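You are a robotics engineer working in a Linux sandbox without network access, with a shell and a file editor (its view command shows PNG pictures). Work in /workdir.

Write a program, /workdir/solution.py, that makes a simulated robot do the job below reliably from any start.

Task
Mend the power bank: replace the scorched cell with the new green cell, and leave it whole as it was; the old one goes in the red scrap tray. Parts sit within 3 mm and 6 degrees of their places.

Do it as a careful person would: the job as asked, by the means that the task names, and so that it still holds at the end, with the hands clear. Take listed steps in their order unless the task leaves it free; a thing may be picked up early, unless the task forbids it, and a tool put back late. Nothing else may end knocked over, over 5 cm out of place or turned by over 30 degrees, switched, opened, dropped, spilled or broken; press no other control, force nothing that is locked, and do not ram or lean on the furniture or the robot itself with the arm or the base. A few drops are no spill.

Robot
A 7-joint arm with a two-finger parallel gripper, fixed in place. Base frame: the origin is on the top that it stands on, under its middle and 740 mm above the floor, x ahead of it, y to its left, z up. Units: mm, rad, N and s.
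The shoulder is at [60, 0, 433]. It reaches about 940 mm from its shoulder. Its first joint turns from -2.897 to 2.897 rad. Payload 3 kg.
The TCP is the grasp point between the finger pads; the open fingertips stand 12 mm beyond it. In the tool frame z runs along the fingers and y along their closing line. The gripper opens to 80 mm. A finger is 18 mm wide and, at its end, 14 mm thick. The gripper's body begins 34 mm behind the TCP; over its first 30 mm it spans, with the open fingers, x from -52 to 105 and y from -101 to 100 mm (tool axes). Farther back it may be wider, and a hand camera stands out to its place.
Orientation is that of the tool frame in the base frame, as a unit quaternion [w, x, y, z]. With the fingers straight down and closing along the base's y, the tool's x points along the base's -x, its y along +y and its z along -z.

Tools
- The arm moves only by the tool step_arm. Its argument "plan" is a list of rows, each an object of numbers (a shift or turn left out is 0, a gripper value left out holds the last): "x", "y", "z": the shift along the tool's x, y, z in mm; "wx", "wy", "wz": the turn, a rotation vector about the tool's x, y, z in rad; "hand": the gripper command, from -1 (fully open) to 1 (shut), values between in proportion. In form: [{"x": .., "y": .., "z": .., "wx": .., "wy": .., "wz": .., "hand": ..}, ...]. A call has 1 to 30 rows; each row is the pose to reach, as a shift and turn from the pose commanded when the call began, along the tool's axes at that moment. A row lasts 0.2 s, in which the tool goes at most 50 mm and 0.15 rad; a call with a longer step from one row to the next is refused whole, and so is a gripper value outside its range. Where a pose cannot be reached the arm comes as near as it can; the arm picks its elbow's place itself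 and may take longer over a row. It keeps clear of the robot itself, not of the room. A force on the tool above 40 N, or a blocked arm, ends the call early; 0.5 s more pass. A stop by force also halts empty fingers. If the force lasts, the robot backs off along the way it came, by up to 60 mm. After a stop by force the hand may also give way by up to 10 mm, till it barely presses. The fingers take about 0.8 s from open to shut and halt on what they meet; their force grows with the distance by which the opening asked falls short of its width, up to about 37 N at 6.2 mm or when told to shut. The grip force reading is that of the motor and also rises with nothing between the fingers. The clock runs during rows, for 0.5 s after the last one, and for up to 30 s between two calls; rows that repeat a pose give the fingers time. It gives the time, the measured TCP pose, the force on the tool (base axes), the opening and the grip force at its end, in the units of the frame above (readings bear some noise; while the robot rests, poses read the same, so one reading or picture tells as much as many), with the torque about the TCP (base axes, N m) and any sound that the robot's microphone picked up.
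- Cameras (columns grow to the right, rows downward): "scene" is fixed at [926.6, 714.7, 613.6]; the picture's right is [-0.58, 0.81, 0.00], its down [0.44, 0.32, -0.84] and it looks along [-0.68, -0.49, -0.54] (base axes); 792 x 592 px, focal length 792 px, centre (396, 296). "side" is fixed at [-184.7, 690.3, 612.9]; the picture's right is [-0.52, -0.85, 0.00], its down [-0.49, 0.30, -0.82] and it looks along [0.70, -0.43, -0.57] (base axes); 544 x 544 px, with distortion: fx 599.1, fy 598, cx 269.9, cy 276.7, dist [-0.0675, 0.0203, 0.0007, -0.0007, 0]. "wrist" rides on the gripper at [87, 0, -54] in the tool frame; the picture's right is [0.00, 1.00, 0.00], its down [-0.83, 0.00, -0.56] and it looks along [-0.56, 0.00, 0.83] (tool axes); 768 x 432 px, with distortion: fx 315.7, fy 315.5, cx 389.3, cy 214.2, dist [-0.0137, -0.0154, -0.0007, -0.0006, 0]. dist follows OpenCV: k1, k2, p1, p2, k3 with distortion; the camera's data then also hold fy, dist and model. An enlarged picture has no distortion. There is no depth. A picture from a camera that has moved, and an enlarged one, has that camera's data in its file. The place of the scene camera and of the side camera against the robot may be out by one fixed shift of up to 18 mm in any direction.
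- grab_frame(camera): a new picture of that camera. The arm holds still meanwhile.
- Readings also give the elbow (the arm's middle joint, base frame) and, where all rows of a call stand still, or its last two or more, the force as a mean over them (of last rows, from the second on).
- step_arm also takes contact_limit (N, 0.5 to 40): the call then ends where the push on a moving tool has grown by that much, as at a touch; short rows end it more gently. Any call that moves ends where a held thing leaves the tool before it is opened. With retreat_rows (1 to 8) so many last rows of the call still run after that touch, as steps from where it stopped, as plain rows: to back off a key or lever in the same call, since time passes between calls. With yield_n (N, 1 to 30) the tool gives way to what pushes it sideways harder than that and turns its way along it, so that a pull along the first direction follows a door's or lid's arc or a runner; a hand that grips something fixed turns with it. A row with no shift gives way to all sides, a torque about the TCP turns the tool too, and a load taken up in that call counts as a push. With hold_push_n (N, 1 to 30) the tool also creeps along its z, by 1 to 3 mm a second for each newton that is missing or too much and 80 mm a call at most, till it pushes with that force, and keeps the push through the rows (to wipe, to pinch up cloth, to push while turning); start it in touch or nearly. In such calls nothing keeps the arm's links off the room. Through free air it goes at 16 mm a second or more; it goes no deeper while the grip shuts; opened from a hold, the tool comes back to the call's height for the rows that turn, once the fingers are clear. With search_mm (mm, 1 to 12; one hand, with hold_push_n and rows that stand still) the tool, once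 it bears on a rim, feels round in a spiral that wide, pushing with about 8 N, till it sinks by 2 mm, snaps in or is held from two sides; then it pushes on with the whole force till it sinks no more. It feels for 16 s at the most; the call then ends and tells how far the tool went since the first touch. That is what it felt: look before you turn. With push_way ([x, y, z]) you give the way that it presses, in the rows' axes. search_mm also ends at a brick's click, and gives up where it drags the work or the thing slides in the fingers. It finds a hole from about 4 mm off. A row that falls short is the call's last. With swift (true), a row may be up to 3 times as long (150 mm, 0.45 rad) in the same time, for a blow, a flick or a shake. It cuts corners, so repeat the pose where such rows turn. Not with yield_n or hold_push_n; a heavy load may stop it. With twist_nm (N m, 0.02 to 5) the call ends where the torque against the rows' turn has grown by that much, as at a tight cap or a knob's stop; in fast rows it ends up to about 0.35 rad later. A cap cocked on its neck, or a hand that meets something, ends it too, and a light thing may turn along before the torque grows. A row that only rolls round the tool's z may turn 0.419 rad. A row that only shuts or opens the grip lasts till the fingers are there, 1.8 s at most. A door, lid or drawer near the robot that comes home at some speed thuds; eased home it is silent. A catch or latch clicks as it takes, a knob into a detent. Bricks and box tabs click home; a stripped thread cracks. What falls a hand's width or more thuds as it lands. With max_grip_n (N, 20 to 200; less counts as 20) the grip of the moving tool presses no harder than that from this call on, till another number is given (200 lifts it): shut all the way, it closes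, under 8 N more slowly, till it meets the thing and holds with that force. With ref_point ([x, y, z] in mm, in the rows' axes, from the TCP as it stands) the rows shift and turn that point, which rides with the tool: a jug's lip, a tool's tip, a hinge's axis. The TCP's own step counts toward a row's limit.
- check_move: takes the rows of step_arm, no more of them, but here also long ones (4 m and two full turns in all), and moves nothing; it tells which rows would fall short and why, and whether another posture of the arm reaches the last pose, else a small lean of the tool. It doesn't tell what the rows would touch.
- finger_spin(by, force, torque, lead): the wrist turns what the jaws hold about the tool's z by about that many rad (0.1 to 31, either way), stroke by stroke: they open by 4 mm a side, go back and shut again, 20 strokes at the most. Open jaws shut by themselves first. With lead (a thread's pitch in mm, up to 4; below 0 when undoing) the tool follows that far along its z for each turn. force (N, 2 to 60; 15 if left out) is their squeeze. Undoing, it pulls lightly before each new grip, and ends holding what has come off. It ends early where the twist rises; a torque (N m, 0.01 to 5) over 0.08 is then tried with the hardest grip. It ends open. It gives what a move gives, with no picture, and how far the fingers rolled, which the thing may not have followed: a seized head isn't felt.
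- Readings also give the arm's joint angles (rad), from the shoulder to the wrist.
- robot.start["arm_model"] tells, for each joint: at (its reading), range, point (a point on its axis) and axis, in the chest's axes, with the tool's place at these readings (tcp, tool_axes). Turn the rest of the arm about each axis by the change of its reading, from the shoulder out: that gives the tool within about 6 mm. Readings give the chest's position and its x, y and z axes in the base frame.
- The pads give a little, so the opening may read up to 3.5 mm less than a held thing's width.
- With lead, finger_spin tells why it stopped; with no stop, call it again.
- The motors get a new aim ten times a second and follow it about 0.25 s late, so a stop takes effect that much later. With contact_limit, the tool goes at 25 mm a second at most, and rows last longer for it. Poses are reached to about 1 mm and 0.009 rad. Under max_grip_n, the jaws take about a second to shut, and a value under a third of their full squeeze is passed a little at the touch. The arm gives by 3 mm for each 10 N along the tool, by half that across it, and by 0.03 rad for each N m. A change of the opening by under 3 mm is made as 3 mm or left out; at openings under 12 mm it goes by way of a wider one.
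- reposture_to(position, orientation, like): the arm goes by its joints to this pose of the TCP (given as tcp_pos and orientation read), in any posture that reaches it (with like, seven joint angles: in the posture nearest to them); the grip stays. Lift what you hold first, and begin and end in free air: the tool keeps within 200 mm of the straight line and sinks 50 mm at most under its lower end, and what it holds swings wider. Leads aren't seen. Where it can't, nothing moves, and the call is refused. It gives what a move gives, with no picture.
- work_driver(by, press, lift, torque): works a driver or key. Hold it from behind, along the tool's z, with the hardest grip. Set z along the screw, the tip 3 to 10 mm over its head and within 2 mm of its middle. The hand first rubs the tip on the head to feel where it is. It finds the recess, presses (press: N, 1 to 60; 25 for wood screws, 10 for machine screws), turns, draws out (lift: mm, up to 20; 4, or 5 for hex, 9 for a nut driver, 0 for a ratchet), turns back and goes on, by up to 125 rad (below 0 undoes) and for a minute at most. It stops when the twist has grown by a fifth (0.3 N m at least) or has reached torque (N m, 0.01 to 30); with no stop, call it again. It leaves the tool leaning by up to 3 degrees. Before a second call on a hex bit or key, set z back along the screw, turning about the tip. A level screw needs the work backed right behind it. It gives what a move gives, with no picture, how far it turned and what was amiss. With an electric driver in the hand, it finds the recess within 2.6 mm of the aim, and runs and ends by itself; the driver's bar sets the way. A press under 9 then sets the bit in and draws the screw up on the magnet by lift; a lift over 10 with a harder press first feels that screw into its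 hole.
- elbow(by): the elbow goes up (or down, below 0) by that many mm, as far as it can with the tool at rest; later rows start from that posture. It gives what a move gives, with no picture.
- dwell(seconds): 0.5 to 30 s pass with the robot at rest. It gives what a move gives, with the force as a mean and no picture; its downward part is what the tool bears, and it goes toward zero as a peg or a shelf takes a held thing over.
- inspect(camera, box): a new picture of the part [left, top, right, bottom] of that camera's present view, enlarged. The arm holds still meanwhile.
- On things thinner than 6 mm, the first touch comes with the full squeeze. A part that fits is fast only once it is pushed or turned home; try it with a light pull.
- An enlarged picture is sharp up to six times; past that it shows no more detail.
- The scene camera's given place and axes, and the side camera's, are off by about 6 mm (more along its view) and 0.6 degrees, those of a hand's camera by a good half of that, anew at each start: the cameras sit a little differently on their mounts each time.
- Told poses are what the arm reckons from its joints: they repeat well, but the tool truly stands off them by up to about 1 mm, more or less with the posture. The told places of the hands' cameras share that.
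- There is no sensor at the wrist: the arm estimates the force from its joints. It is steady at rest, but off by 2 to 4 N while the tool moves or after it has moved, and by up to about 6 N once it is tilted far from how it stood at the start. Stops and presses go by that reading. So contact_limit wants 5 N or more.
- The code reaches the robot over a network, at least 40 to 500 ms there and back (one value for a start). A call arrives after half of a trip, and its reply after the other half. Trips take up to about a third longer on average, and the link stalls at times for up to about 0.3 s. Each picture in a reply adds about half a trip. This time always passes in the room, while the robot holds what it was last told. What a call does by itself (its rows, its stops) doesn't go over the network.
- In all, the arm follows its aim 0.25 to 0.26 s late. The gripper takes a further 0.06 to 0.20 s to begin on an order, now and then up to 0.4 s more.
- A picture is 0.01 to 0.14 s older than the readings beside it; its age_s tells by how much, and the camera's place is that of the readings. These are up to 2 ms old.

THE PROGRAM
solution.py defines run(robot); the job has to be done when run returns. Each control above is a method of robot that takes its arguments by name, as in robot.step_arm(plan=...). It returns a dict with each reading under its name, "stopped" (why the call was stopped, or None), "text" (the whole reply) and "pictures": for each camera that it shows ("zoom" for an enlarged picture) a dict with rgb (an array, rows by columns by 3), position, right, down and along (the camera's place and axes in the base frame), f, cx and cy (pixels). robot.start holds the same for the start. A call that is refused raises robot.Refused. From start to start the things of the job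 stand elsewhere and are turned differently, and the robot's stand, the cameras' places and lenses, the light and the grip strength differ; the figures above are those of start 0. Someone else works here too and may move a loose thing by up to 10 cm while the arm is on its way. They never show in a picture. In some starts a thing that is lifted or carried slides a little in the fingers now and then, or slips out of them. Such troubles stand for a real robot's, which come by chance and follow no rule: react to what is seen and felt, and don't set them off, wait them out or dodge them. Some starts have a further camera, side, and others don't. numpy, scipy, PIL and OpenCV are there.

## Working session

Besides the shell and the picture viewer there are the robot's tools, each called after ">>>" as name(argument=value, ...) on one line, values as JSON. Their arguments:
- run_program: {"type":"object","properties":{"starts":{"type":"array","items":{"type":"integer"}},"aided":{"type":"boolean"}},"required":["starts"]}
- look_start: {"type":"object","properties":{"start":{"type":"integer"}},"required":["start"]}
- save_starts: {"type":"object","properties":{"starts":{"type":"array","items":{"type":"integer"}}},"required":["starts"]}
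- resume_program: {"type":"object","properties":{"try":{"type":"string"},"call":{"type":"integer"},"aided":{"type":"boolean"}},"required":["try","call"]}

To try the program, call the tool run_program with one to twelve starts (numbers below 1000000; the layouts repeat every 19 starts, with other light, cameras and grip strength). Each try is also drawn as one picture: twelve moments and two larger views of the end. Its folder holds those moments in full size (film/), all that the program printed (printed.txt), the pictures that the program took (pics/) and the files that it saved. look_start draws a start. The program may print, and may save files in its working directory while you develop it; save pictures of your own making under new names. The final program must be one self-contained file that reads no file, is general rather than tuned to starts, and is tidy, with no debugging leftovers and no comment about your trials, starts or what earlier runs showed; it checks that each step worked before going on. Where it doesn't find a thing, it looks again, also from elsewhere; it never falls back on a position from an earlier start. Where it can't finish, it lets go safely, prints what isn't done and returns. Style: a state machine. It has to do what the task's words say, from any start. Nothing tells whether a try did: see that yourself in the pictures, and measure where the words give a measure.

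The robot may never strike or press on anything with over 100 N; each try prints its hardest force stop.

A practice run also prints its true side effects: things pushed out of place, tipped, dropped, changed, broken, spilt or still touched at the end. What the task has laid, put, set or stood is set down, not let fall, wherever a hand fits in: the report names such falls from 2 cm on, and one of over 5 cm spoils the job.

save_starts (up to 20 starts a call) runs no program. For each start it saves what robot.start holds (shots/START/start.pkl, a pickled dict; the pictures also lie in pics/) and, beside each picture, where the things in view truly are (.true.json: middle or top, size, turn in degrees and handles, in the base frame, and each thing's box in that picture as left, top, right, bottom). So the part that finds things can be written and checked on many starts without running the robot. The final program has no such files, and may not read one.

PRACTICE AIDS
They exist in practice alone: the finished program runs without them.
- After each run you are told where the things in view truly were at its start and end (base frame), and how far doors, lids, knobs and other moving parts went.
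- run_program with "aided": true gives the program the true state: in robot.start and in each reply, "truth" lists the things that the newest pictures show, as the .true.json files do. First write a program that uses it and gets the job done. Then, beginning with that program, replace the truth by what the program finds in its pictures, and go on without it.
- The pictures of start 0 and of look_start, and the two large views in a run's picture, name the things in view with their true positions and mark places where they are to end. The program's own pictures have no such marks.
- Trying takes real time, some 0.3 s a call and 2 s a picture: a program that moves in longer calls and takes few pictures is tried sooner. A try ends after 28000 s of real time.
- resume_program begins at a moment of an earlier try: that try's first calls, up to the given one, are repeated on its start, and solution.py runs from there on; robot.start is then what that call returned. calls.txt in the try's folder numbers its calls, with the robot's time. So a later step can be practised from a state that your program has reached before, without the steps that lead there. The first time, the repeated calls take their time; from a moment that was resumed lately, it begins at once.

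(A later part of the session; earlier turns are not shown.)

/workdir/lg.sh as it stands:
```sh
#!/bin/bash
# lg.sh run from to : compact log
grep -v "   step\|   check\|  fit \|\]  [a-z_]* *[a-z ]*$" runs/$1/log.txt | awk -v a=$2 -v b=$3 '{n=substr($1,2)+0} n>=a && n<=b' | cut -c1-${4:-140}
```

>>> run_program(starts=[22,28,31,33,41,47,39,45], aided=true)

```text
start 22: the program ran to its end; ended at 350 s after 307 calls; force stops 0; side effects: none; picture: runs/043_start22/film.png
truly, at the start (base frame, mm): green cell middle [580.0, 143.0, 15.0], turned 89.0 degrees; power bank lid middle [475.0, 180.0, 49.0], turned -180.0 degrees; red scrap tray top [290.0, 265.0, 10.0], turned -180.0 degrees; scrap tray middle [290.0, 265.0, 19.0], turned -180.0 degrees; clamped power bank middle [475.0, 180.0, 29.0], turned -180.0 degrees; blue job board middle [475.0, 165.0, 9.0], turned -180.0 degrees
truly, at the end (base frame, mm): green cell middle [491.0, 195.0, 45.0], turned -180.0 degrees; power bank lid middle [475.0, 180.0, 49.0], turned 180.0 degrees; scorched cell middle [291.0, 262.0, 19.0], turned -180.0 degrees; red scrap tray top [290.0, 265.0, 10.0], turned 180.0 degrees; clamped power bank middle [475.0, 180.0, 29.0], turned 180.0 degrees; blue job board middle [475.0, 165.0, 9.0], turned 180.0 degrees; scrap tray middle [290.0, 265.0, 19.0], turned 180.0 degrees; power bank leaflet middle [499.0, -126.0, 133.0], turned 174.0 degrees
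While taking off the lid: the lid has left the fingers.
While putting in the new cell: the new cell has to be gripped anew.
While putting the strap back: the strap has left the fingers.
The power bank is mended and the scorched cell is in the scrap tray.

start 28: the program ran to its end; ended at 311 s after 290 calls; force stops 0; side effects: none; picture: runs/043_start28/film.png
truly, at the start (base frame, mm): green cell middle [373.0, 320.0, 15.0], turned -88.0 degrees; power bank lid middle [475.0, 280.0, 49.0], turned -180.0 degrees; red scrap tray top [240.0, 288.0, 10.0], turned -87.0 degrees; scrap tray middle [240.0, 288.0, 19.0], turned -87.0 degrees; clamped power bank middle [475.0, 280.0, 29.0], turned -180.0 degrees; blue job board middle [475.0, 265.0, 9.0], turned -180.0 degrees; power bank leaflet middle [446.0, -37.0, 133.0], turned -172.0 degrees
truly, at the end (base frame, mm): green cell middle [492.0, 295.0, 45.0], turned -180.0 degrees; power bank lid middle [475.0, 280.0, 49.0], turned -180.0 degrees; scorched cell middle [239.0, 286.0, 19.0], turned -87.0 degrees; red scrap tray top [240.0, 288.0, 10.0], turned -87.0 degrees; clamped power bank middle [475.0, 280.0, 29.0], turned -180.0 degrees; blue job board middle [475.0, 265.0, 9.0], turned -180.0 degrees; scrap tray middle [240.0, 288.0, 19.0], turned -87.0 degrees; power bank leaflet middle [446.0, -37.0, 133.0], turned -172.0 degrees
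While taking off the lid: the lid has left the fingers.
While putting in the new cell: the new cell has to be gripped anew.
The power bank is mended and the scorched cell is in the scrap tray.

start 31: the program ran to its end; ended at 479 s after 406 calls; force stops 0; side effects: none; picture: runs/043_start31/film.png
truly, at the start (base frame, mm): green cell middle [187.0, 266.0, 15.0], turned -28.0 degrees; power bank lid middle [425.0, 280.0, 49.0], turned -180.0 degrees; red scrap tray top [240.0, 365.0, 10.0], turned -180.0 degrees; clamped power bank middle [425.0, 280.0, 29.0], turned -180.0 degrees; blue job board middle [425.0, 265.0, 9.0], turned -180.0 degrees; power bank leaflet middle [505.0, -23.0, 133.0], turned 175.0 degrees; scrap tray middle [240.0, 365.0, 19.0], turned -180.0 degrees
truly, at the end (base frame, mm): green cell middle [441.0, 295.0, 45.0], turned -180.0 degrees; power bank lid middle [425.0, 280.0, 49.0], turned 180.0 degrees; scorched cell middle [238.0, 364.0, 19.0], turned -180.0 degrees; red scrap tray top [240.0, 365.0, 10.0], turned 180.0 degrees; clamped power bank middle [425.0, 280.0, 29.0], turned 180.0 degrees; blue job board middle [425.0, 265.0, 9.0], turned 180.0 degrees; scrap tray middle [240.0, 365.0, 19.0], turned 180.0 degrees; power bank leaflet middle [505.0, -23.0, 133.0], turned 175.0 degrees
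While taking off the lid: the lid has left the fingers.
While taking off the strap: the strap has left the fingers.
While putting in the new cell: the new cell has to be gripped anew.
The power bank is mended and the scorched cell is in the scrap tray.

start 33: the program ran to its end; ended at 531 s after 500 calls; force stops 0; side effects: none; picture: runs/043_start33/film.png
truly, at the start (base frame, mm): green cell middle [244.0, 615.0, 15.0], turned 120.0 degrees; power bank lid middle [230.0, 375.0, 49.0], turned 90.0 degrees; red scrap tray top [315.0, 560.0, 10.0], turned 90.0 degrees; clamped power bank middle [230.0, 375.0, 29.0], turned 90.0 degrees
truly, at the end (base frame, mm): green cell middle [214.0, 358.0, 45.0], turned 90.0 degrees; green cell middle [246.0, 358.0, 45.0], turned 90.0 degrees; cell strap middle [230.0, 344.0, 53.0], turned 90.0 degrees; power bank lid middle [335.0, 568.0, 46.0], turned 29.0 degrees; scorched cell middle [313.0, 559.0, 19.0], turned 90.0 degrees; red scrap tray top [315.0, 560.0, 10.0], turned 90.0 degrees; scrap tray middle [315.0, 560.0, 19.0], turned 90.0 degrees; clamped power bank middle [230.0, 375.0, 29.0], turned 90.0 degrees; blue job board middle [215.0, 375.0, 9.0], turned 90.0 degrees; power bank leaflet middle [-64.0, 483.0, 133.0], turned 93.0 degrees
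While taking off the lid: the lid has left the fingers.
While taking off the strap: the strap has left the fingers.
While putting the lid back: a pose is out of reach.
While putting the lid back: the lid has to be gripped anew.
While putting the lid back: the lid catches on the way down.
While putting the lid back: a pose is out of reach.
While putting the lid back: the lid has to be gripped anew.
While putting the lid back: the lid catches on the way down.
While putting the lid back: the lid has to be gripped anew.
While putting the lid back: the lid catches on the way down.
While putting the lid back: something is in the way of the lid.
While putting the lid back: there is no place for the lid.
While putting the lid back: there is no place for the lid.
While putting the lid back: there is no place for the lid.
While putting the lid back: there is no place for the lid.
While putting the lid back: there is no place for the lid.
Not done: putting the lid back; checking the result

start 41: the program ran to its end; ended at 340 s after 296 calls; force stops 0; side effects: none; picture: runs/043_start41/film.png
truly, at the start (base frame, mm): green cell middle [580.0, 143.0, 15.0], turned 89.0 degrees; power bank lid middle [475.0, 180.0, 49.0], turned -180.0 degrees; red scrap tray top [290.0, 265.0, 10.0], turned -180.0 degrees; power bank leaflet middle [499.0, -126.0, 133.0], turned 174.0 degrees; clamped power bank middle [475.0, 180.0, 29.0], turned -180.0 degrees; blue job board middle [475.0, 165.0, 9.0], turned -180.0 degrees
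truly, at the end (base frame, mm): green cell middle [491.0, 195.0, 45.0], turned -180.0 degrees; power bank lid middle [475.0, 180.0, 49.0], turned 180.0 degrees; scorched cell middle [290.0, 263.0, 19.0], turned -180.0 degrees; red scrap tray top [290.0, 265.0, 10.0], turned -180.0 degrees; clamped power bank middle [475.0, 180.0, 29.0], turned 180.0 degrees; blue job board middle [475.0, 165.0, 9.0], turned 180.0 degrees; scrap tray middle [290.0, 265.0, 19.0], turned -180.0 degrees; power bank leaflet middle [499.0, -126.0, 133.0], turned 174.0 degrees
While taking off the lid: the lid has left the fingers.
While putting in the new cell: the new cell has to be gripped anew.
While putting the strap back: the strap has left the fingers.
The power bank is mended and the scorched cell is in the scrap tray.

start 47: the program ran to its end; ended at 675 s after 607 calls; force stops 0; side effects: none; picture: runs/043_start47/film.png
truly, at the start (base frame, mm): green cell middle [373.0, 320.0, 15.0], turned -88.0 degrees; power bank lid middle [475.0, 280.0, 49.0], turned -180.0 degrees; red scrap tray top [240.0, 288.0, 10.0], turned -87.0 degrees; scrap tray middle [240.0, 288.0, 19.0], turned -87.0 degrees
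truly, at the end (base frame, mm): green cell middle [491.0, 264.0, 45.0], turned -180.0 degrees; green cell middle [491.0, 295.0, 45.0], turned -180.0 degrees; cell strap middle [415.0, 364.0, 14.0], turned -90.0 degrees; power bank lid middle [583.0, 376.0, 20.0], turned 154.0 degrees; scorched cell middle [244.0, 288.0, 19.0], turned -87.0 degrees; red scrap tray top [240.0, 288.0, 10.0], turned -87.0 degrees; clamped power bank middle [475.0, 280.0, 29.0], turned -180.0 degrees; blue job board middle [475.0, 265.0, 9.0], turned -180.0 degrees; scrap tray middle [240.0, 288.0, 19.0], turned -87.0 degrees
While taking off the lid: the lid has left the fingers.
While taking off the strap: the strap has left the fingers.
While putting in the new cell: the new cell has to be gripped anew.
While putting the strap back: the strap has to be gripped anew.
While putting the strap back: the strap has to be gripped anew.
While putting the strap back: the strap has to be gripped anew.
While putting the strap back: the strap has to be gripped anew.
While putting the strap back: the strap has to be gripped anew.
While putting the strap back: the strap has to be gripped anew.
While putting the strap back: the strap has to be gripped anew.
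While putting the strap back: the strap has to be gripped anew.
While putting the strap back: the strap has to be gripped anew.
While putting the strap back: the strap has to be gripped anew.
While putting the strap back: the strap has to be gripped anew.
While putting the strap back: the strap has to be gripped anew.
While putting the strap back: the strap has to be gripped anew.
While putting the strap back: the strap has to be gripped anew.
Not done: putting the strap back; putting the lid back; checking the result

start 39: the program ran to its end; ended at 282 s after 257 calls; force stops 0; side effects: none; picture: runs/043_start39/film.png
truly, at the start (base frame, mm): green cell middle [293.0, -49.0, 15.0], turned -162.0 degrees; power bank lid middle [499.0, -173.0, 49.0], turned 135.0 degrees; red scrap tray top [428.0, 18.0, 10.0], turned 135.0 degrees; clamped power bank middle [499.0, -173.0, 29.0], turned 135.0 degrees; blue job board middle [488.0, -184.0, 9.0], turned 135.0 degrees; power bank leaflet middle [329.0, -427.0, 133.0], turned 129.0 degrees; scrap tray middle [428.0, 18.0, 19.0], turned 135.0 degrees
truly, at the end (base frame, mm): green cell middle [520.0, -173.0, 45.0], turned 135.0 degrees; power bank lid middle [499.0, -173.0, 49.0], turned 135.0 degrees; scorched cell middle [425.0, 17.0, 19.0], turned 135.0 degrees; red scrap tray top [428.0, 18.0, 10.0], turned 135.0 degrees; clamped power bank middle [499.0, -173.0, 29.0], turned 135.0 degrees; blue job board middle [488.0, -184.0, 9.0], turned 135.0 degrees; scrap tray middle [428.0, 18.0, 19.0], turned 135.0 degrees; power bank leaflet middle [329.0, -427.0, 133.0], turned 129.0 degrees
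While putting the strap back: the strap has left the fingers.
While putting the lid back: the lid has left the fingers.
The power bank is mended and the scorched cell is in the scrap tray.

start 45: the program ran to its end; ended at 363 s after 278 calls; force stops 0; side effects: none; picture: runs/043_start45/film.png
truly, at the start (base frame, mm): green cell middle [253.0, -23.0, 15.0], turned 83.0 degrees; power bank lid middle [463.0, -138.0, 49.0], turned 135.0 degrees; red scrap tray top [392.0, 53.0, 10.0], turned 135.0 degrees; clamped power bank middle [463.0, -138.0, 29.0], turned 135.0 degrees; blue job board middle [453.0, -148.0, 9.0], turned 135.0 degrees; power bank leaflet middle [199.0, -325.0, 133.0], turned 139.0 degrees; scrap tray middle [392.0, 53.0, 19.0], turned 135.0 degrees
truly, at the end (base frame, mm): green cell middle [485.0, -138.0, 45.0], turned 135.0 degrees; power bank lid middle [463.0, -138.0, 49.0], turned 135.0 degrees; scorched cell middle [393.0, 54.0, 19.0], turned 135.0 degrees; red scrap tray top [392.0, 53.0, 10.0], turned 135.0 degrees; clamped power bank middle [463.0, -138.0, 29.0], turned 135.0 degrees; blue job board middle [453.0, -148.0, 9.0], turned 135.0 degrees; scrap tray middle [392.0, 53.0, 19.0], turned 135.0 degrees; power bank leaflet middle [199.0, -325.0, 133.0], turned 139.0 degrees
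While taking off the strap: the strap has left the fingers.
While putting the strap back: the strap has to be gripped anew.
While putting the lid back: the lid has left the fingers.
The power bank is mended and the scorched cell is in the scrap tray.
```

```bash
cd /workdir
for s in 22 28 31 33 41 47 39 45; do echo "== $s $(grep -m1 'DROP lid' runs/043_start$s/log.txt)  $(grep -A40 'DROP lid' runs/043_start$s/log.txt | grep -m1 -o "'power bank lid': ([^)]*)")"; done; echo; ./lg.sh 043_start47 40 420 100 | grep "found strap\|found lid\|carry ->\|grip \[\|DROP" | awk '/found strap/{f=1} f' | sed -n '1p;12,30p'
```

```text
== 22 [48] DROP lid row 6 of 11  'power bank lid': ([609.0, 236.0, 28.0], 178.0, 8)
== 28 [48] DROP lid row 2 of 10  'power bank lid': ([553.0, 298.0, 49.0], 166.0, 34)
== 31 [48] DROP lid row 1 of 10  'power bank lid': ([455.0, 307.0, 52.0], 176.0, 43)
== 33 [49] DROP lid row 1 of 11  'power bank lid': ([323.0, 327.0, 20.0], 81.0, 180)
== 41 [48] DROP lid row 2 of 11  'power bank lid': ([533.0, 209.0, 52.0], 167.0, 43)
== 47 [48] DROP lid row 2 of 10  'power bank lid': ([583.0, 376.0, 20.0], 154.0, 180)
== 39 [214] DROP lid row 2 of 10  'power bank lid': ([618.0, -261.0, 20.0], 135.0, 0)
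== 45 [235] DROP lid row 4 of 10  'power bank lid': ([556.0, -206.0, 36.0], 133.0, 15)

[89]   found strap [6.95, 89.46, 7.61, 176.43, 4.97, 12.34]
[231]   found strap [-132.62, 72.57, 5.0, -179.86, 0.25, 89.95]
[233]   grip [ -7.78   0.   -13.81  -0.    -0.     3.14] [47.   56.    9.84]
[246]   carry -> True [-144.0, 60.0, 6.0, 180.0, 0.0, 90.0]
[260]   found strap [-143.32, 59.64, 5.45, 179.92, 0.69, 89.82]
[262]   grip [  1.94   0.   -16.18  -1.18  -0.     2.91] [47.  56.   8.3]
[275]   carry -> True [-60.0, 84.0, 9.0, 180.0, 0.0, 90.0]
[289]   found strap [-60.1, 84.02, 7.12, 173.71, 1.24, 89.45]
[292]   grip [  0.    22.   -13.5    0.    -0.    -1.57] [14.5 25.   9. ]
[305]   carry -> True [-132.0, 84.0, 6.0, 180.0, 0.0, 90.0]
[319]   found strap [-131.48, 84.04, 5.62, -179.57, 0.4, 89.88]
[321]   grip [  2.86   0.   -16.01  -1.28  -0.     2.87] [47.   56.    8.16]
[334]   carry -> True [-60.0, 84.0, 9.0, 180.0, 0.0, 90.0]
[348]   found strap [-59.66, 83.76, 6.95, 174.03, 3.39, 89.58]
[351]   grip [  0.    22.   -13.5    0.    -0.    -1.57] [14.5 25.   9. ]
[364]   carry -> True [-132.0, 84.0, 6.0, 180.0, 0.0, 90.0]
[378]   found strap [-131.3, 84.04, 5.23, -179.59, 0.37, 90.17]
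[380]   grip [ -7.78   0.   -13.81  -0.    -0.     3.14] [47.   56.    9.84]
[393]   carry -> True [-144.0, 96.0, 6.0, 180.0, 0.0, 45.0]
[407]   found strap [-143.56, 95.98, 5.28, 179.84, 0.83, 44.68]
```

```bash
cd /workdir && ls && wc -l src/*.py && ls runs | tail -5 && cat build.sh
```

```text
__pycache__
build.sh
cal1.py
dev.py
devtail.py
drops.sh
ed.py
ex1.py
ex10.py
ex11.py
ex2.py
ex3.py
ex4.py
ex5.py
ex6.py
ex7.py
ex8.py
ex9.py
feas.py
geo.py
lg.sh
lib.py
margins.py
mock.py
mont.py
moved.py
pics
post.py
rep.py
runs
sf.py
shots
solution.py
src
st.sh
start0
tmp
  101 src/a_core.py
  101 src/b_shapes.py
  299 src/c_vision.py
  224 src/d_arm.py
  317 src/e_bench.py
  647 src/f_job.py
 1689 total
043_start33
043_start39
043_start41
043_start45
043_start47
#!/bin/bash
cd /workdir; cat src/[a-y]_*.py > solution.py; [ "$1" = final ] || cat devtail.py >> solution.py; python3 -m py_compile solution.py && wc -l solution.py
```

```bash
cd /workdir && cat src/f_job.py
```

```text
# ------------------------------------------------------------- handling parts

HOVER = 45.0                            # the last look is from this far back
CARRY_HEIGHT = TRAVEL_FLOOR - MAT + 3
LOOSE = [8, 8, 4, 0.05, 0.1, 0.2]       # how unsure a spotted pose is
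FALLEN = [8, 8, 8, 0.3, 0.3, 0.2]       # and that of a part that may have fallen
STUDIED = [3, 3, 3, 0.1, 0.1, 0.1]      # and that of one seen from close by
IN_HAND = [4, 1, 4, 0.03, 0.2, 0.03]    # how a part may shift in the fingers


class Handling(Bench):
    """Finding, taking and setting down parts."""

    def __init__(self, arm):
        super().__init__(arm)
        self.misses = []                # the tool poses of grips that have failed

    def freedom(self, part, spread):
        return np.multiply(spread, [1, 1, 1, not self.is_cell(part), 1, 1])

    def surroundings(self, part, pose, margin):
        border = [margin, margin, 0]
        return pose @ corners(part.low - border, part.high + border)

    def candidates(self, pictures, part, frame, half_size, pitch):
        """Fits of the part to pictures, the best first. It may have fallen on other things."""
        spots = []
        for rise in [0] if part is self.tray else range(0, 61, 12):
            level = self.board.p[2] + MAT + part.middle[2] - part.low[2] + rise
            plan = Plan(pictures, frame, half_size, level, pitch)
            base, limits = (self.board, (380, 240)) if rise < 30 else (self.bank, (110, 80))
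            local = base.inverse @ plan.points
            allowed = (np.abs(local[..., :2]) < limits).all(2) & (local[..., 1] > -185)
            spots += [(-score, pose) for score, pose in plan.spot(part.shape, allowed)]
        fits, tried = [], []
        for spot in cheapest_first(spots):
            sight = unit(spot.p - pictures[0].camera.p)
            if all(np.linalg.norm(np.cross(sight, spot.p - other)) > 12 for other in tried):
                tried.append(spot.p)
                for posture in part.postures:
                    fit = fit_shape(pictures, part.shape, spot @ posture @ Pose(-part.middle),
                                    self.freedom(part, FALLEN), 8)
                    if self.may_be(part, fit.pose, pictures):
                        fits.append(fit)
            if len(tried) == 5 or any(fit.support > 0.8 for fit in fits):
                break
        return sorted(fits, key=lambda fit: -fit.support)

    def may_be(self, part, pose, pictures):
        """Rules out sunken poses, other colours, and cells that look like the part."""
        depth = -clearance(pose @ part.points, placed([BOARD, TABLE], self.board))
        twins = {self.new: self.sound_cells(), self.strap: [self.old.pose]}.get(part, [])
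        return (depth < (5 if len(pictures) > 1 else 18)
                and has_colours(pictures[0], part.shape, pose)
                and (part is not self.strap or has_strap_face(pictures[0], pose))
                and all(np.linalg.norm(twin.p - pose.p) > 12 for twin in twins))

    def study(self, part, guess):
        """Look closely at where the part should be, if need be from two sides.

        Tells whether it is there or near by.
        """
        arm, distance = self.arm, 130 + part.high[0] + 30 * bool(self.arm.load)
        self.view(guess.p, distance)
        views = [arm.look(self.surroundings(part, guess, 30))]
        fit = fit_shape(views, part.shape, guess, self.freedom(part, LOOSE))
        if not (fit.support > 0.75 and self.levelled(part, fit.pose)
                and self.may_be(part, fit.pose, views)):
            views = [arm.look()]
            aside = heading(arm.aim) - np.sign(polar(arm.aim)[2]) * np.pi / 2
            self.view(guess.p, distance, aside, 0.1)
            views.append(arm.look())
            fits = self.candidates(views, part, flat(*guess.p), (130, 130), 1.5)
            if not fits or fits[0].support < 0.45:
                return False
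            fit = fits[0]
        pose = self.levelled(part, fit.pose) or fit.pose
        if not self.is_cell(part) and pose.R[:, 0] @ (part.pose or guess).R[:, 0] < 0:
            pose = pose @ HALF_TURN
        part.pose, part.views = (part is self.lid and face_lid(views[0], pose)) or pose, views
        return True

    def overviews(self):
        """Pictures of the whole board from one place after another."""
        for x, y, yaw in [(-120, 0, np.pi / 2), (120, 0, np.pi / 2), (-220, 40, 0),
                          (220, 40, np.pi), (0, 60, -np.pi / 2)]:
            self.view(self.board @ [x, y, MAT], 330, self.board.yaw + yaw)
            yield self.arm.look()

    def find(self, part):
        """Find the part where it was, or else anywhere on and round the board."""
        if part.pose is not None and self.study(part, part.pose):
            return
        for picture in self.overviews():
            for fit in self.candidates([picture], part, self.board, (380, 240), 2.0)[:1]:
                if fit.support > 0.3 and self.study(part, fit.pose):
                    return
        raise Missing(f"the {part.name} is not to be found")

    def confirm(self, part):
        """Check from where the hand is that the part has stayed, and refine its pose."""
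        views = [self.arm.look(self.surroundings(part, part.pose, 12))]
        level = self.levelled(part, part.pose)
        if level:
            fit = fit_shape(views, part.shape, level, [3, 3, 0, 0, 0, 0.1], 4)
        else:
            views += part.views[:2]
            fit = fit_shape(views, part.shape, part.pose, self.freedom(part, STUDIED), 4)
        if fit.support < 0.4:
            part.views = []
            raise Setback(f"the {part.name} is not where it was expected")
        part.pose, part.views = fit.pose, views

    def levelled(self, part, pose):
        """The pose made exact, if the part lies flat on the board or in its place; else None."""
        pose = rolled_up(pose) if self.is_cell(part) else pose
        heights = [MAT - part.low[2]]
        if part.home and span(pose.p, (self.bank @ part.home).p) < 5:
            heights.append(part.home.p[2])
        for z in self.bank.p[2] + np.array(heights):
            if abs(pose.p[2] - z) < 2.5 and pose.tilt < 0.05:
                return flat(*pose.p[:2], z, pose.yaw)
        return None

    def sight_bank(self):
        """The pose of the open bank, as it looks from where the hand is."""
        fit = fit_shape([self.arm.look(self.bank @ VISE[0].points)], OPEN_BANK, self.bank,
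                        [1, 1, 0, 0, 0, 0.015 * (self.arm.load is not self.lid)], 4)
        if fit.support < 0.45 or span(fit.pose.p, self.bank.p) > 2.5:
            self.find_bank()
            raise Setback("the vise was not where it was expected")
        return fit.pose

    def find_bank(self):
        """Find the vise anew, and with it what lies on it."""
        for distance, swing in [(260, 0), (360, np.pi / 2), (360, -np.pi / 2)]:
            self.view(self.bank.p, distance, heading(self.arm.aim) + swing)
            picture = self.arm.look()
            plan = Plan([picture], self.bank, (220, 220), self.bank.p[2] + 20, 2.0)
            near = np.linalg.norm(plan.points - self.bank.p, axis=2) < 115
            for guess in [self.bank] + [pose for _, pose in plan.spot(VISE, near)]:
                yaw = self.bank.yaw + wrap(guess.yaw - self.bank.yaw, np.pi)
                fit = fit_shape([picture], OPEN_BANK, flat(*guess.p[:2], self.bank.p[2], yaw),
                                [8, 8, 0, 0, 0, 0.2], 10)
                if fit.support > 0.75:
                    for part in (self.lid, self.strap, self.old, self.new):
                        if part.pose is not None and self.over_bank(part):
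                            part.pose = fit.pose @ self.bank.inverse @ part.pose
                    self.bank = fit.pose
                    return

    def measure_hold(self):
        """See how the part sits in the fingers; an unclear picture changes nothing."""
        arm, part = self.arm, self.arm.load
        guess = arm.pose @ arm.hold
        picture = arm.look(self.surroundings(part, guess, 5))
        lengthwise = abs(arm.hold.R[0, 0]) > 0.5
        spread = self.freedom(part, IN_HAND if lengthwise else [1, 4, 4, 0, 0.03, 0.03])
        fit = fit_shape([picture], part.shape, guess, spread, 4)
        for pitch in (0, 0.25, -0.25):
            if fit.support < 0.65:
                swung = arm.pose @ turn(y=pitch) @ arm.hold
                other = fit_shape([picture], part.shape, swung, spread, 10)
                if other.support > fit.support + 0.15:
                    fit = other
        if fit.support > 0.4:
            hold = arm.pose.inverse @ fit.pose
            arm.hold = rolled_up(hold, -UP) if self.is_cell(part) else hold

    def grasp_pose(self, part, grip):
        pose = rolled_up(part.pose) if self.is_cell(part) else part.pose
        return pose @ grip.pose @ Pose(-self.arm.offset)

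    def approach(self, part, grips):
        """Go to just above the part, for the best grip that is free and in reach."""
        arm, boxes, options = self.arm, self.obstacles(part), []
        for grip in grips:
            grasp = self.grasp_pose(part, grip)
            if grasp.R[2, 2] > -0.65:
                continue
            hover = grasp @ Pose([0, 0, -HOVER])
            hover += UP * max(TRAVEL_FLOOR + 2 - headroom(hover, arm.width), 0)
            tools = [pose @ Pose(arm.offset) for pose in [hover] + leg(hover, grasp, 8, 1)]
            gap = self.room_for_hand(tools, grip.opening, boxes)
            closing = np.concatenate([tools[-1] @ both_fingers(opening)
                                      for opening in np.linspace(grip.width + 2, grip.opening, 4)])
            if gap is not None and (gap > -8 if self.over_bank(part)
                                    else gap > 0.5 and clearance(closing, boxes) > 0):
                near = [miss for miss in self.misses if np.linalg.norm(miss.p - grasp.p) < 50]
                alike = [miss for miss in near if np.linalg.norm(miss.p - grasp.p) < 7
                         and abs(miss.R[:, 1] @ grasp.R[:, 1]) > 0.95]
                risk = max(4 - gap, 0) * (1 + len(near)) + 3 * len(alike)
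                reversal = bool(part.grip) and not same_way(grip, part.grip)
                effort = 2 * strain(grasp) + 0.9 * reversal + 0.1 * abs(polar(grasp)[2])
                options.append((grip.cost + risk + effort, (grip, hover, grasp)))
        for grip, hover, grasp in cheapest_first(options):
            way = self.route(hover, grasp)
            if way:
                arm.follow(*way)
                return grip
        raise Obstructed(f"there is no way to grip the {part.name}")

    def grasp(self, part, grip):
        """From above the part: go down round it and shut the fingers."""
        arm, grasp = self.arm, self.grasp_pose(part, grip)
        self.misses.append(grasp)
        part.views = []
        arm.jaws(grip.opening)
        back = grasp @ Pose([0, 0, (grip.pose.inverse @ part.points)[:, 2].min() - FINGERTIP - 4])
        arm.follow(back)
        if not arm.feel(grasp.p - back.p, 7, 3):
            arm.settle(grasp, (1.5, 0.6, 0.5))
        elif np.linalg.norm(arm.pose.p - grasp.p) < 2:
            arm.step([arm.pose + UP * 0.6])
        else:
            self.blocked.append(Box(part.pose, part.low, part.high))
            raise Obstructed(f"the fingers met something on the way to the {part.name}")
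        arm.jaws(0)
        if abs(arm.width - grip.width) > 2:
            arm.jaws(grip.opening)
            raise Setback(f"the fingers missed the {part.name}")
        self.misses.pop()
        part.width = arm.width
        arm.load, arm.hold = part, Pose(arm.offset) @ grip.pose.inverse
        arm.snapped = False
        arm.follow(arm.pose)

    def lift(self, height):
        """Draw the held part straight up, out of its catch if it has one."""
        self.arm.step([self.arm.aim + UP * z for z in np.arange(1, 9) * 1.5])
        self.arm.follow(self.arm.aim + UP * (height - 12))
        self.measure_hold()

    def take(self, part):
        """Pick up a part that has just been found."""
        grip = self.approach(part, part.grips)
        self.confirm(part)
        lowest = (part.pose @ part.points)[:, 2].min()
        self.grasp(part, grip)
        self.lift(max(TRAVEL_FLOOR + 3 - lowest, 18))

    def carry(self, pose, height, *then):
        """Bring the held part to so high over the pose. Tells whether there is a way."""
        tool = pose @ self.arm.hold.inverse
        way = self.route(tool + UP * height, tool, *then)
        if way:
            self.arm.follow(*way)
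            self.measure_hold()
        return bool(way)

    def set_down(self, pose, opening):
        """From above the pose: lower the held part till it bears, and let go."""
        arm, part = self.arm, self.arm.load
        tool = pose @ arm.hold.inverse
        arm.follow(tool.at_height(arm.aim.p[2]))
        if not arm.feel(UP * (tool.p[2] + 6 - arm.aim.p[2]), 7, 5):
            arm.feel(-UP * 14, 5)
        if arm.pose.p[2] > tool.p[2] + 7:
            self.blocked.append(Box(pose, part.low, part.high))
            arm.follow(tool + UP * (CARRY_HEIGHT + 15))
            raise Obstructed(f"something is in the way of the {part.name}")
        self.let_go(opening)

    def let_go(self, opening):
        arm = self.arm
        arm.step([arm.pose + UP * 0.3])
        arm.release(opening)
        arm.follow(arm.aim @ Pose([0, 0, -HOVER]))

    def park(self):
        """Set the held part down on a free place of the board."""
        part = self.arm.load
        for posture, lying in self.set_down_postures(part):
            tried = []
            for pose, regrasp in self.free_places(part, posture, lying):
                if len(tried) == 25 or any(
                        span(pose.p, other.p) <= 35 and angle_between(pose, other) <= 0.1
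                        for other in tried):
                    continue
                if self.carry(pose, CARRY_HEIGHT, regrasp):
                    return self.set_down(pose, min(part.width + 14, WIDE_OPEN))
                tried.append(pose)
        raise Setback(f"there is no place for the {part.name}")

    def press_home(self, part):
        """Press on the middle of the lid or strap with the shut fingertips."""
        arm = self.arm
        self.approach(part, either_way(Pose([0, 0, FINGERTIP]), 0, 0))
        arm.jaws(0)
        arm.feel(-UP * (HOVER - 6), 7, 5)
        arm.feel(-UP * 22, 28, 1.0)
        arm.follow(arm.aim + UP * HOVER)
        part.views = []


# -------------------------------------------------------------------- the job

CALIBRATION_VIEWS = [                   # wrist turn, pitch, sidestep, distance
    (-1.7, 0.5, 80, 190), (-0.9, 0.0, -80, 170), (0.0, 0.5, -100, 170), (0.0, -0.1, 90, 170),
    (1.0, 0.3, 0, 150), (1.8, 0.0, 60, 170), (1.8, 0.55, -70, 200)]
LID_CLEAR = 33.0                        # so high over its place a part is clear of the bank
STRAP_CLEAR = 19.0
NUDGES = [(0, 0), (0.5, 0.6), (-0.5, -0.6), (0, 0), (0.7, -0.5), (-0.7, 0.5),
          (0, 1.2), (0, -1.2), (1.5, 0), (-1.5, 0)]


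class Job(Handling):
    """The state machine. Each state does one step and names the next one."""

    STEPS = {
        "survey": "finding the power bank",
        "calibrate": "measuring the power bank",
        "take_stock": "finding the new cell and the scrap tray",
        "remove_lid": "taking off the lid",
        "read_bay": "telling which cell is scorched",
        "remove_strap": "taking off the strap",
        "scrap_old_cell": "putting the scorched cell in the scrap tray",
        "insert_new_cell": "putting in the new cell",
        "fit_strap": "putting the strap back",
        "fit_lid": "putting the lid back",
        "final_check": "checking the result",
    }
    TRIES = 14                          # for each step
    SEARCHES = 5                        # vain ones, in all

    def __init__(self, robot):
        super().__init__(Arm(robot))
        self.robot = robot
        self.troubles = (Setback, robot.Refused, ValueError)    # the last from a degenerate fit

    def run(self):
        state, tries, searches = "survey", Counter(), 0
        while state != "done" and tries[state] < self.TRIES and searches < self.SEARCHES:
            tries[state] += 1
            try:
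                state = getattr(self, state)()
            except self.troubles as trouble:
                print(f"While {self.STEPS[state]}: {trouble}.")
                searches += isinstance(trouble, Missing)
                self.back_off()
                if isinstance(trouble, Obstructed):
                    self.look_round()
        self.withdraw()
        if state == "done":
            print("The power bank is mended and the scorched cell is in the scrap tray.")
        else:
            names = list(self.STEPS)
            print("Not done:", "; ".join(self.STEPS[name] for name in names[names.index(state):]))

    def back_off(self):
        """After a setback: rise clear of everything, keeping what is held."""
        arm = self.arm
        lowest = (arm.pose @ self.hand_points())[:, 2].min()
        with suppress(*self.troubles):
            if lowest < 70:
                drawn_back = arm.pose @ Pose([0, 0, -min(70 - lowest, 25)])
                arm.follow(drawn_back + UP * max(45 - lowest, 0))
        with suppress(*self.troubles):
            self.unwind()

    def look_round(self):
        """Find anew the things that lie loose on the board."""
        for part in (self.lid, self.strap, self.new, self.tray):
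            if part is not self.arm.load and part.pose is not None and not self.over_bank(part):
                with suppress(*self.troubles):
                    self.find(part)

    def withdraw(self):
        """Set down whatever is still held, and take the hand away."""
        arm = self.arm
        for _ in range(3):
            with suppress(*self.troubles):
                if arm.load:
                    self.park()
                break
            self.back_off()
        with suppress(*self.troubles):
            if arm.load:
                arm.feel(-UP * arm.pose.p[2], 7, 5)
                self.let_go(min(arm.width + 10, WIDE_OPEN))
            arm.follow(arm.aim.at_height(max(arm.aim.p[2], 220)))

    # The states, in their order.

    def survey(self):
        """Find the closed bank and which way it points."""
        arm = self.arm
        arm.jaws(WIDE_OPEN)
        for rough in self.sightings():
            self.view(rough.p, 250, polar(rough)[1], 0.45)
            picture = arm.look().balance()
            for guess in spot_closed_bank(picture)[:1]:
                picture = arm.look(self.surroundings(self.lid, guess, 20))
                fit = fit_shape([picture], LID, guess, [10, 10, 5, 0, 0, 0.2], 12)
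                lid = face_lid(picture, fit.pose)
                if fit.support > 0.5 and lid:
                    self.board = self.bank = lid @ LID_HOME.inverse
                    self.lid.pose = lid
                    return "calibrate"
        raise Missing("no power bank is in sight")

    def sightings(self):
        """Rough places of the lid: from the fixed cameras, then from a sweep of the hand's."""
        for name in ("scene", "side"):
            if name in self.robot.start["pictures"]:
                data = self.robot.grab_frame(camera=name)["pictures"][name]
                yield from spot_closed_bank(Picture(data, Eye()).balance())[:1]
        for bearing in np.radians([30, -30, 80, -80]):
            target = flat(*SHOULDER[:2], 0, bearing) @ [450, 0, 0]
            self.view(target, 480, bearing, 0.45)
            yield from spot_closed_bank(self.arm.look().balance())[:1]

    def calibrate(self):
        """Fit the hand camera's error and the bank's pose to views from all round."""
        pictures, bearing = [], polar(self.bank)[1]
        for twist, pitch, sidestep, distance in CALIBRATION_VIEWS:
            yaw = bearing + np.pi / 4 + twist
            target = (self.bank @ LID_HOME).p + turn(z=yaw) @ [0, sidestep, 0]
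            self.view(target, distance, yaw, pitch)
            pictures.append(self.arm.look(self.bank @ corners((-85, -50, MAT), (85, 50, 50))))
        fit = Fit(self.bank, 0)
        for shape, reach in [(CLOSED_BANK[2:3], 22), (CLOSED_BANK, 6), (CLOSED_BANK, 2)]:
            fit = fit_shape(pictures, shape, fit.pose,
                            [8, 8, 6, 0, 0, 0.05, 5, 5, 5, 0.01, 0.01, 0.01], reach)
        if fit.support < 0.6:
            self.arm.eye.error = Pose()
            self.find_bank()
            raise Setback("the views of the bank don't agree")
        self.board = self.bank = fit.pose
        for part in (self.lid, self.strap):
            part.pose = self.bank @ part.home
        return "take_stock"

    def take_stock(self):
        """Make sure of the new cell and the tray before the bank is opened."""
        for picture in self.overviews():
            for part in (self.new, self.tray):
                if part.pose is None:
                    fits = self.candidates([picture], part, self.board, (380, 240), 2.0)
                    if fits and fits[0].support > 0.5:
                        part.pose = fits[0].pose
            if self.new.pose is not None and self.tray.pose is not None:
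                return "remove_lid"
        for part in (self.new, self.tray):
            self.find(part)
        return "remove_lid"

    def remove_lid(self):
        self.remove(self.lid, LID_CLEAR)
        return "read_bay"

    def read_bay(self):
        """The scorched cell is the one that is not green."""
        self.view(self.bank @ [5, 0, 45], 170)
        bank = self.sight_bank()
        picture = self.arm.look(bank @ VISE[0].points)
        wrapper = box_points((-18, -6, 7), (0, 6, 7), 1.5)
        green = [picture.colour_at("green", bank @ seat @ wrapper).mean() for seat in SEATS]
        if abs(green[0] - green[1]) < 0.15:
            raise Setback("the cells look alike")
        self.old.home = self.new.home = SEATS[int(np.argmin(green))]
        for part in (self.old, self.strap):
            part.pose, part.views = self.bank @ part.home, [picture]
        return "remove_strap"

    def remove_strap(self):
        self.remove(self.strap, STRAP_CLEAR)
        return "scrap_old_cell"

    def remove(self, part, height):
        """Pull a part off the bank and park it."""
        if not self.arm.load:
            if not part.views:
                self.find(part)
            if self.is_home(part):
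                self.pull_off(part, height)
            else:
                self.find_bank()
                self.find(part)
                if self.is_home(part):
                    raise Setback("the vise has been moved")
                if not self.over_bank(part):
                    return
                self.take(part)
        self.park()
        self.confirm(part)

    def pull_off(self, part, height):
        """Lift the lid or strap out of its catch, noting just where it sat."""
        arm = self.arm
        part.grip = self.approach(part, [grip for grip in part.grips if grip.cost == 0])
        self.confirm(part)
        self.grasp(part, part.grip)
        self.measure_hold()
        arm.offset[1] = arm.hold.p[1]
        seated = arm.pose @ arm.hold
        seated = seated @ Pose([(seated.inverse @ part.pose).p[0] / 2, 0, 0])
        self.lift(height)
        home = self.sight_bank().inverse @ seated
        if np.linalg.norm(home.p - part.home.p) < 2.5 and home.tilt < 0.025:
            part.home = home

    def scrap_old_cell(self):
        arm, old = self.arm, self.old
        self.find(self.tray)
        if not arm.load:
            if not old.views:
                if self.tray_is_filled():
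                    return "final_check" if self.is_home(self.lid) else "insert_new_cell"
                self.find(old)
            if self.is_home(old):
                self.draw_old_cell()
            else:
                self.take(old)
        middle = self.tray.pose @ [0, 0, TRAY_FLOOR + CELL_RADIUS]
        poses = sorted((flat(*middle, self.tray.pose.yaw + yaw) for yaw in (0, np.pi)),
                       key=lambda pose: abs(polar(pose @ arm.hold.inverse)[2] - polar(arm.aim)[2]))
        pose = next((pose for pose in poses if self.carry(pose, 34)), None)
        if pose is None:
            raise Setback("the scrap tray is out of reach")
        self.confirm(self.tray)
        if span(self.tray.pose.p, middle) > 6:
            raise Setback("the scrap tray has been moved")
        self.set_down(pose, old.width + 9)
        return "scrap_old_cell"

    def tray_is_filled(self):
        """Whether the picture just taken of the tray shows a cell on its floor."""
        tray, picture = self.tray.pose, self.tray.views[0]
        height = tray.p[2] + TRAY_FLOOR + CELL_RADIUS
        plan = Plan([picture], flat(*tray.p, tray.yaw), (54, 32), height, 1.0)
        inside = (np.abs(tray.inverse @ plan.points)[..., :2] < [46, 24]).all(2)
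        for contrast, guess in plan.spot(SCRAP, inside):
            fit = fit_shape([picture], SCRAP, guess @ Pose([-5, 0, 0]), [8, 8, 4, 0, 0.1, 0.2], 8)
            if contrast > 0.33 and abs(fit.pose.p[2] - height) < 10:
                self.old.pose = fit.pose
                return True
        return False

    def draw_old_cell(self):
        """Take the scorched cell out of its seat, after feeling how deep it lies."""
        arm, old = self.arm, self.old
        old.pose = self.bank @ old.home
        grip = self.approach(old, bay_grips(old.home))
        self.new.grip = next(other for other in self.new.grips if same_way(other, grip))
        old.pose = self.sight_bank() @ old.home
        touch = self.grasp_pose(old, grip) @ Pose([0, 0, -BAY_DEPTH - CELL_RADIUS])
        arm.jaws(0)
        arm.follow(touch @ Pose([0, 0, -6]))
        if arm.feel(touch.R[:, 2] * 12, 5, 1.0):
            arm.offset[2] -= np.clip((touch.inverse @ arm.pose).p[2], -3, 3)
        arm.follow(touch @ Pose([0, 0, -7]))
        self.grasp(old, grip)
        self.lift(22)

    def insert_new_cell(self):
        arm, new = self.arm, self.new
        if not arm.load:
            self.find(new)
            if self.is_home(new, 8) and self.cells_match():
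                return "fit_strap"
            self.take(new)
        seat = new.home @ lean(new.home)
        if not (self.fits_bay() and self.carry(self.bank @ seat, 26) and self.fits_bay()):
            self.park()
            raise Setback("the new cell has to be gripped anew")
        tool = self.sight_bank() @ seat @ arm.hold.inverse
        too_deep = max(FINGERTIP + arm.offset[2] - arm.hold.p[2] - BAY_DEPTH, 0)
        arm.follow(tool + UP * 16)
        arm.feel(-UP * (16 - too_deep), 5)
        self.let_go(BAY_OPENING)
        return "insert_new_cell"

    def cells_match(self):
        """Whether the new cell lies as the sound one does, seen from aslant."""
        new = self.new
        self.view(new.pose.p, 130, pitch=0.0)
        picture = self.arm.look(self.bank @ corners((-25, -32, 35), (55, 32, 55)))
        ends = np.array([[-30, 0, 0], [30, 0, 0]])
        errors = {}
        for seat in SEATS:
            fit = fit_shape([picture], new.shape, self.bank @ seat, [3, 3, 3, 0, 0.1, 0.1], 5)
            errors[seat] = fit.pose @ ends - (self.bank @ seat) @ ends
            if fit.support < 0.5:
                return False
        return np.linalg.norm(np.subtract(*errors.values()), axis=1).max() < 2.5

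    def fits_bay(self):
        """Whether the cell is so held that the fingers pass the clips and the post."""
        hold = self.arm.hold
        return abs(hold.R[0, 0]) > 0.992 and abs(hold.inverse.p[0] - BAY_GRIP_X) < 7

    def fit_strap(self):
        self.refit(self.strap, STRAP_CLEAR, 11)
        return "fit_lid"

    def fit_lid(self):
        self.refit(self.lid, LID_CLEAR, 22)
        return "final_check"

    def refit(self, part, height, free):
        """Put a part back and press it till it snaps.

        It is brought to `height` over its place, and meets nothing down to `free` over it.
        """
        arm = self.arm
        if not arm.load:
            self.find(part)
            if not self.is_home(part):
                self.take(part)
        if arm.load:
            if arm.hold.R[2, 2] > -0.97 or not self.carry(self.bank @ part.home, height):
                self.park()
                raise Setback(f"the {part.name} has to be gripped anew")
            bank = self.sight_bank()
            for nudge in NUDGES:
                tool = bank @ Pose([*nudge, 0]) @ part.home @ arm.hold.inverse
                arm.follow(tool + UP * free)
                arm.feel(-UP * (free + 4), 7)
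                if arm.pose.p[2] < tool.p[2] + 3:
                    break
                arm.follow(arm.pose.at_height(tool.p[2] + free))
                self.measure_hold()
            else:
                raise Setback(f"the {part.name} catches on the way down")
            arm.feel(-UP * 15, 24, 1.0)
            self.let_go(part.width + 12)
            self.confirm(part)
        if not arm.snapped:
            self.press_home(part)
        self.find(part)
        if not self.is_home(part, 2.5):
            raise Setback(f"the {part.name} is not in its place")

    def final_check(self):
        self.find(self.tray)
        if not self.tray_is_filled():
            self.old.views = []
            return "scrap_old_cell"
        self.find(self.lid)
        return "done" if self.is_home(self.lid) else "fit_lid"


def run(robot):
    Job(robot).run()
```

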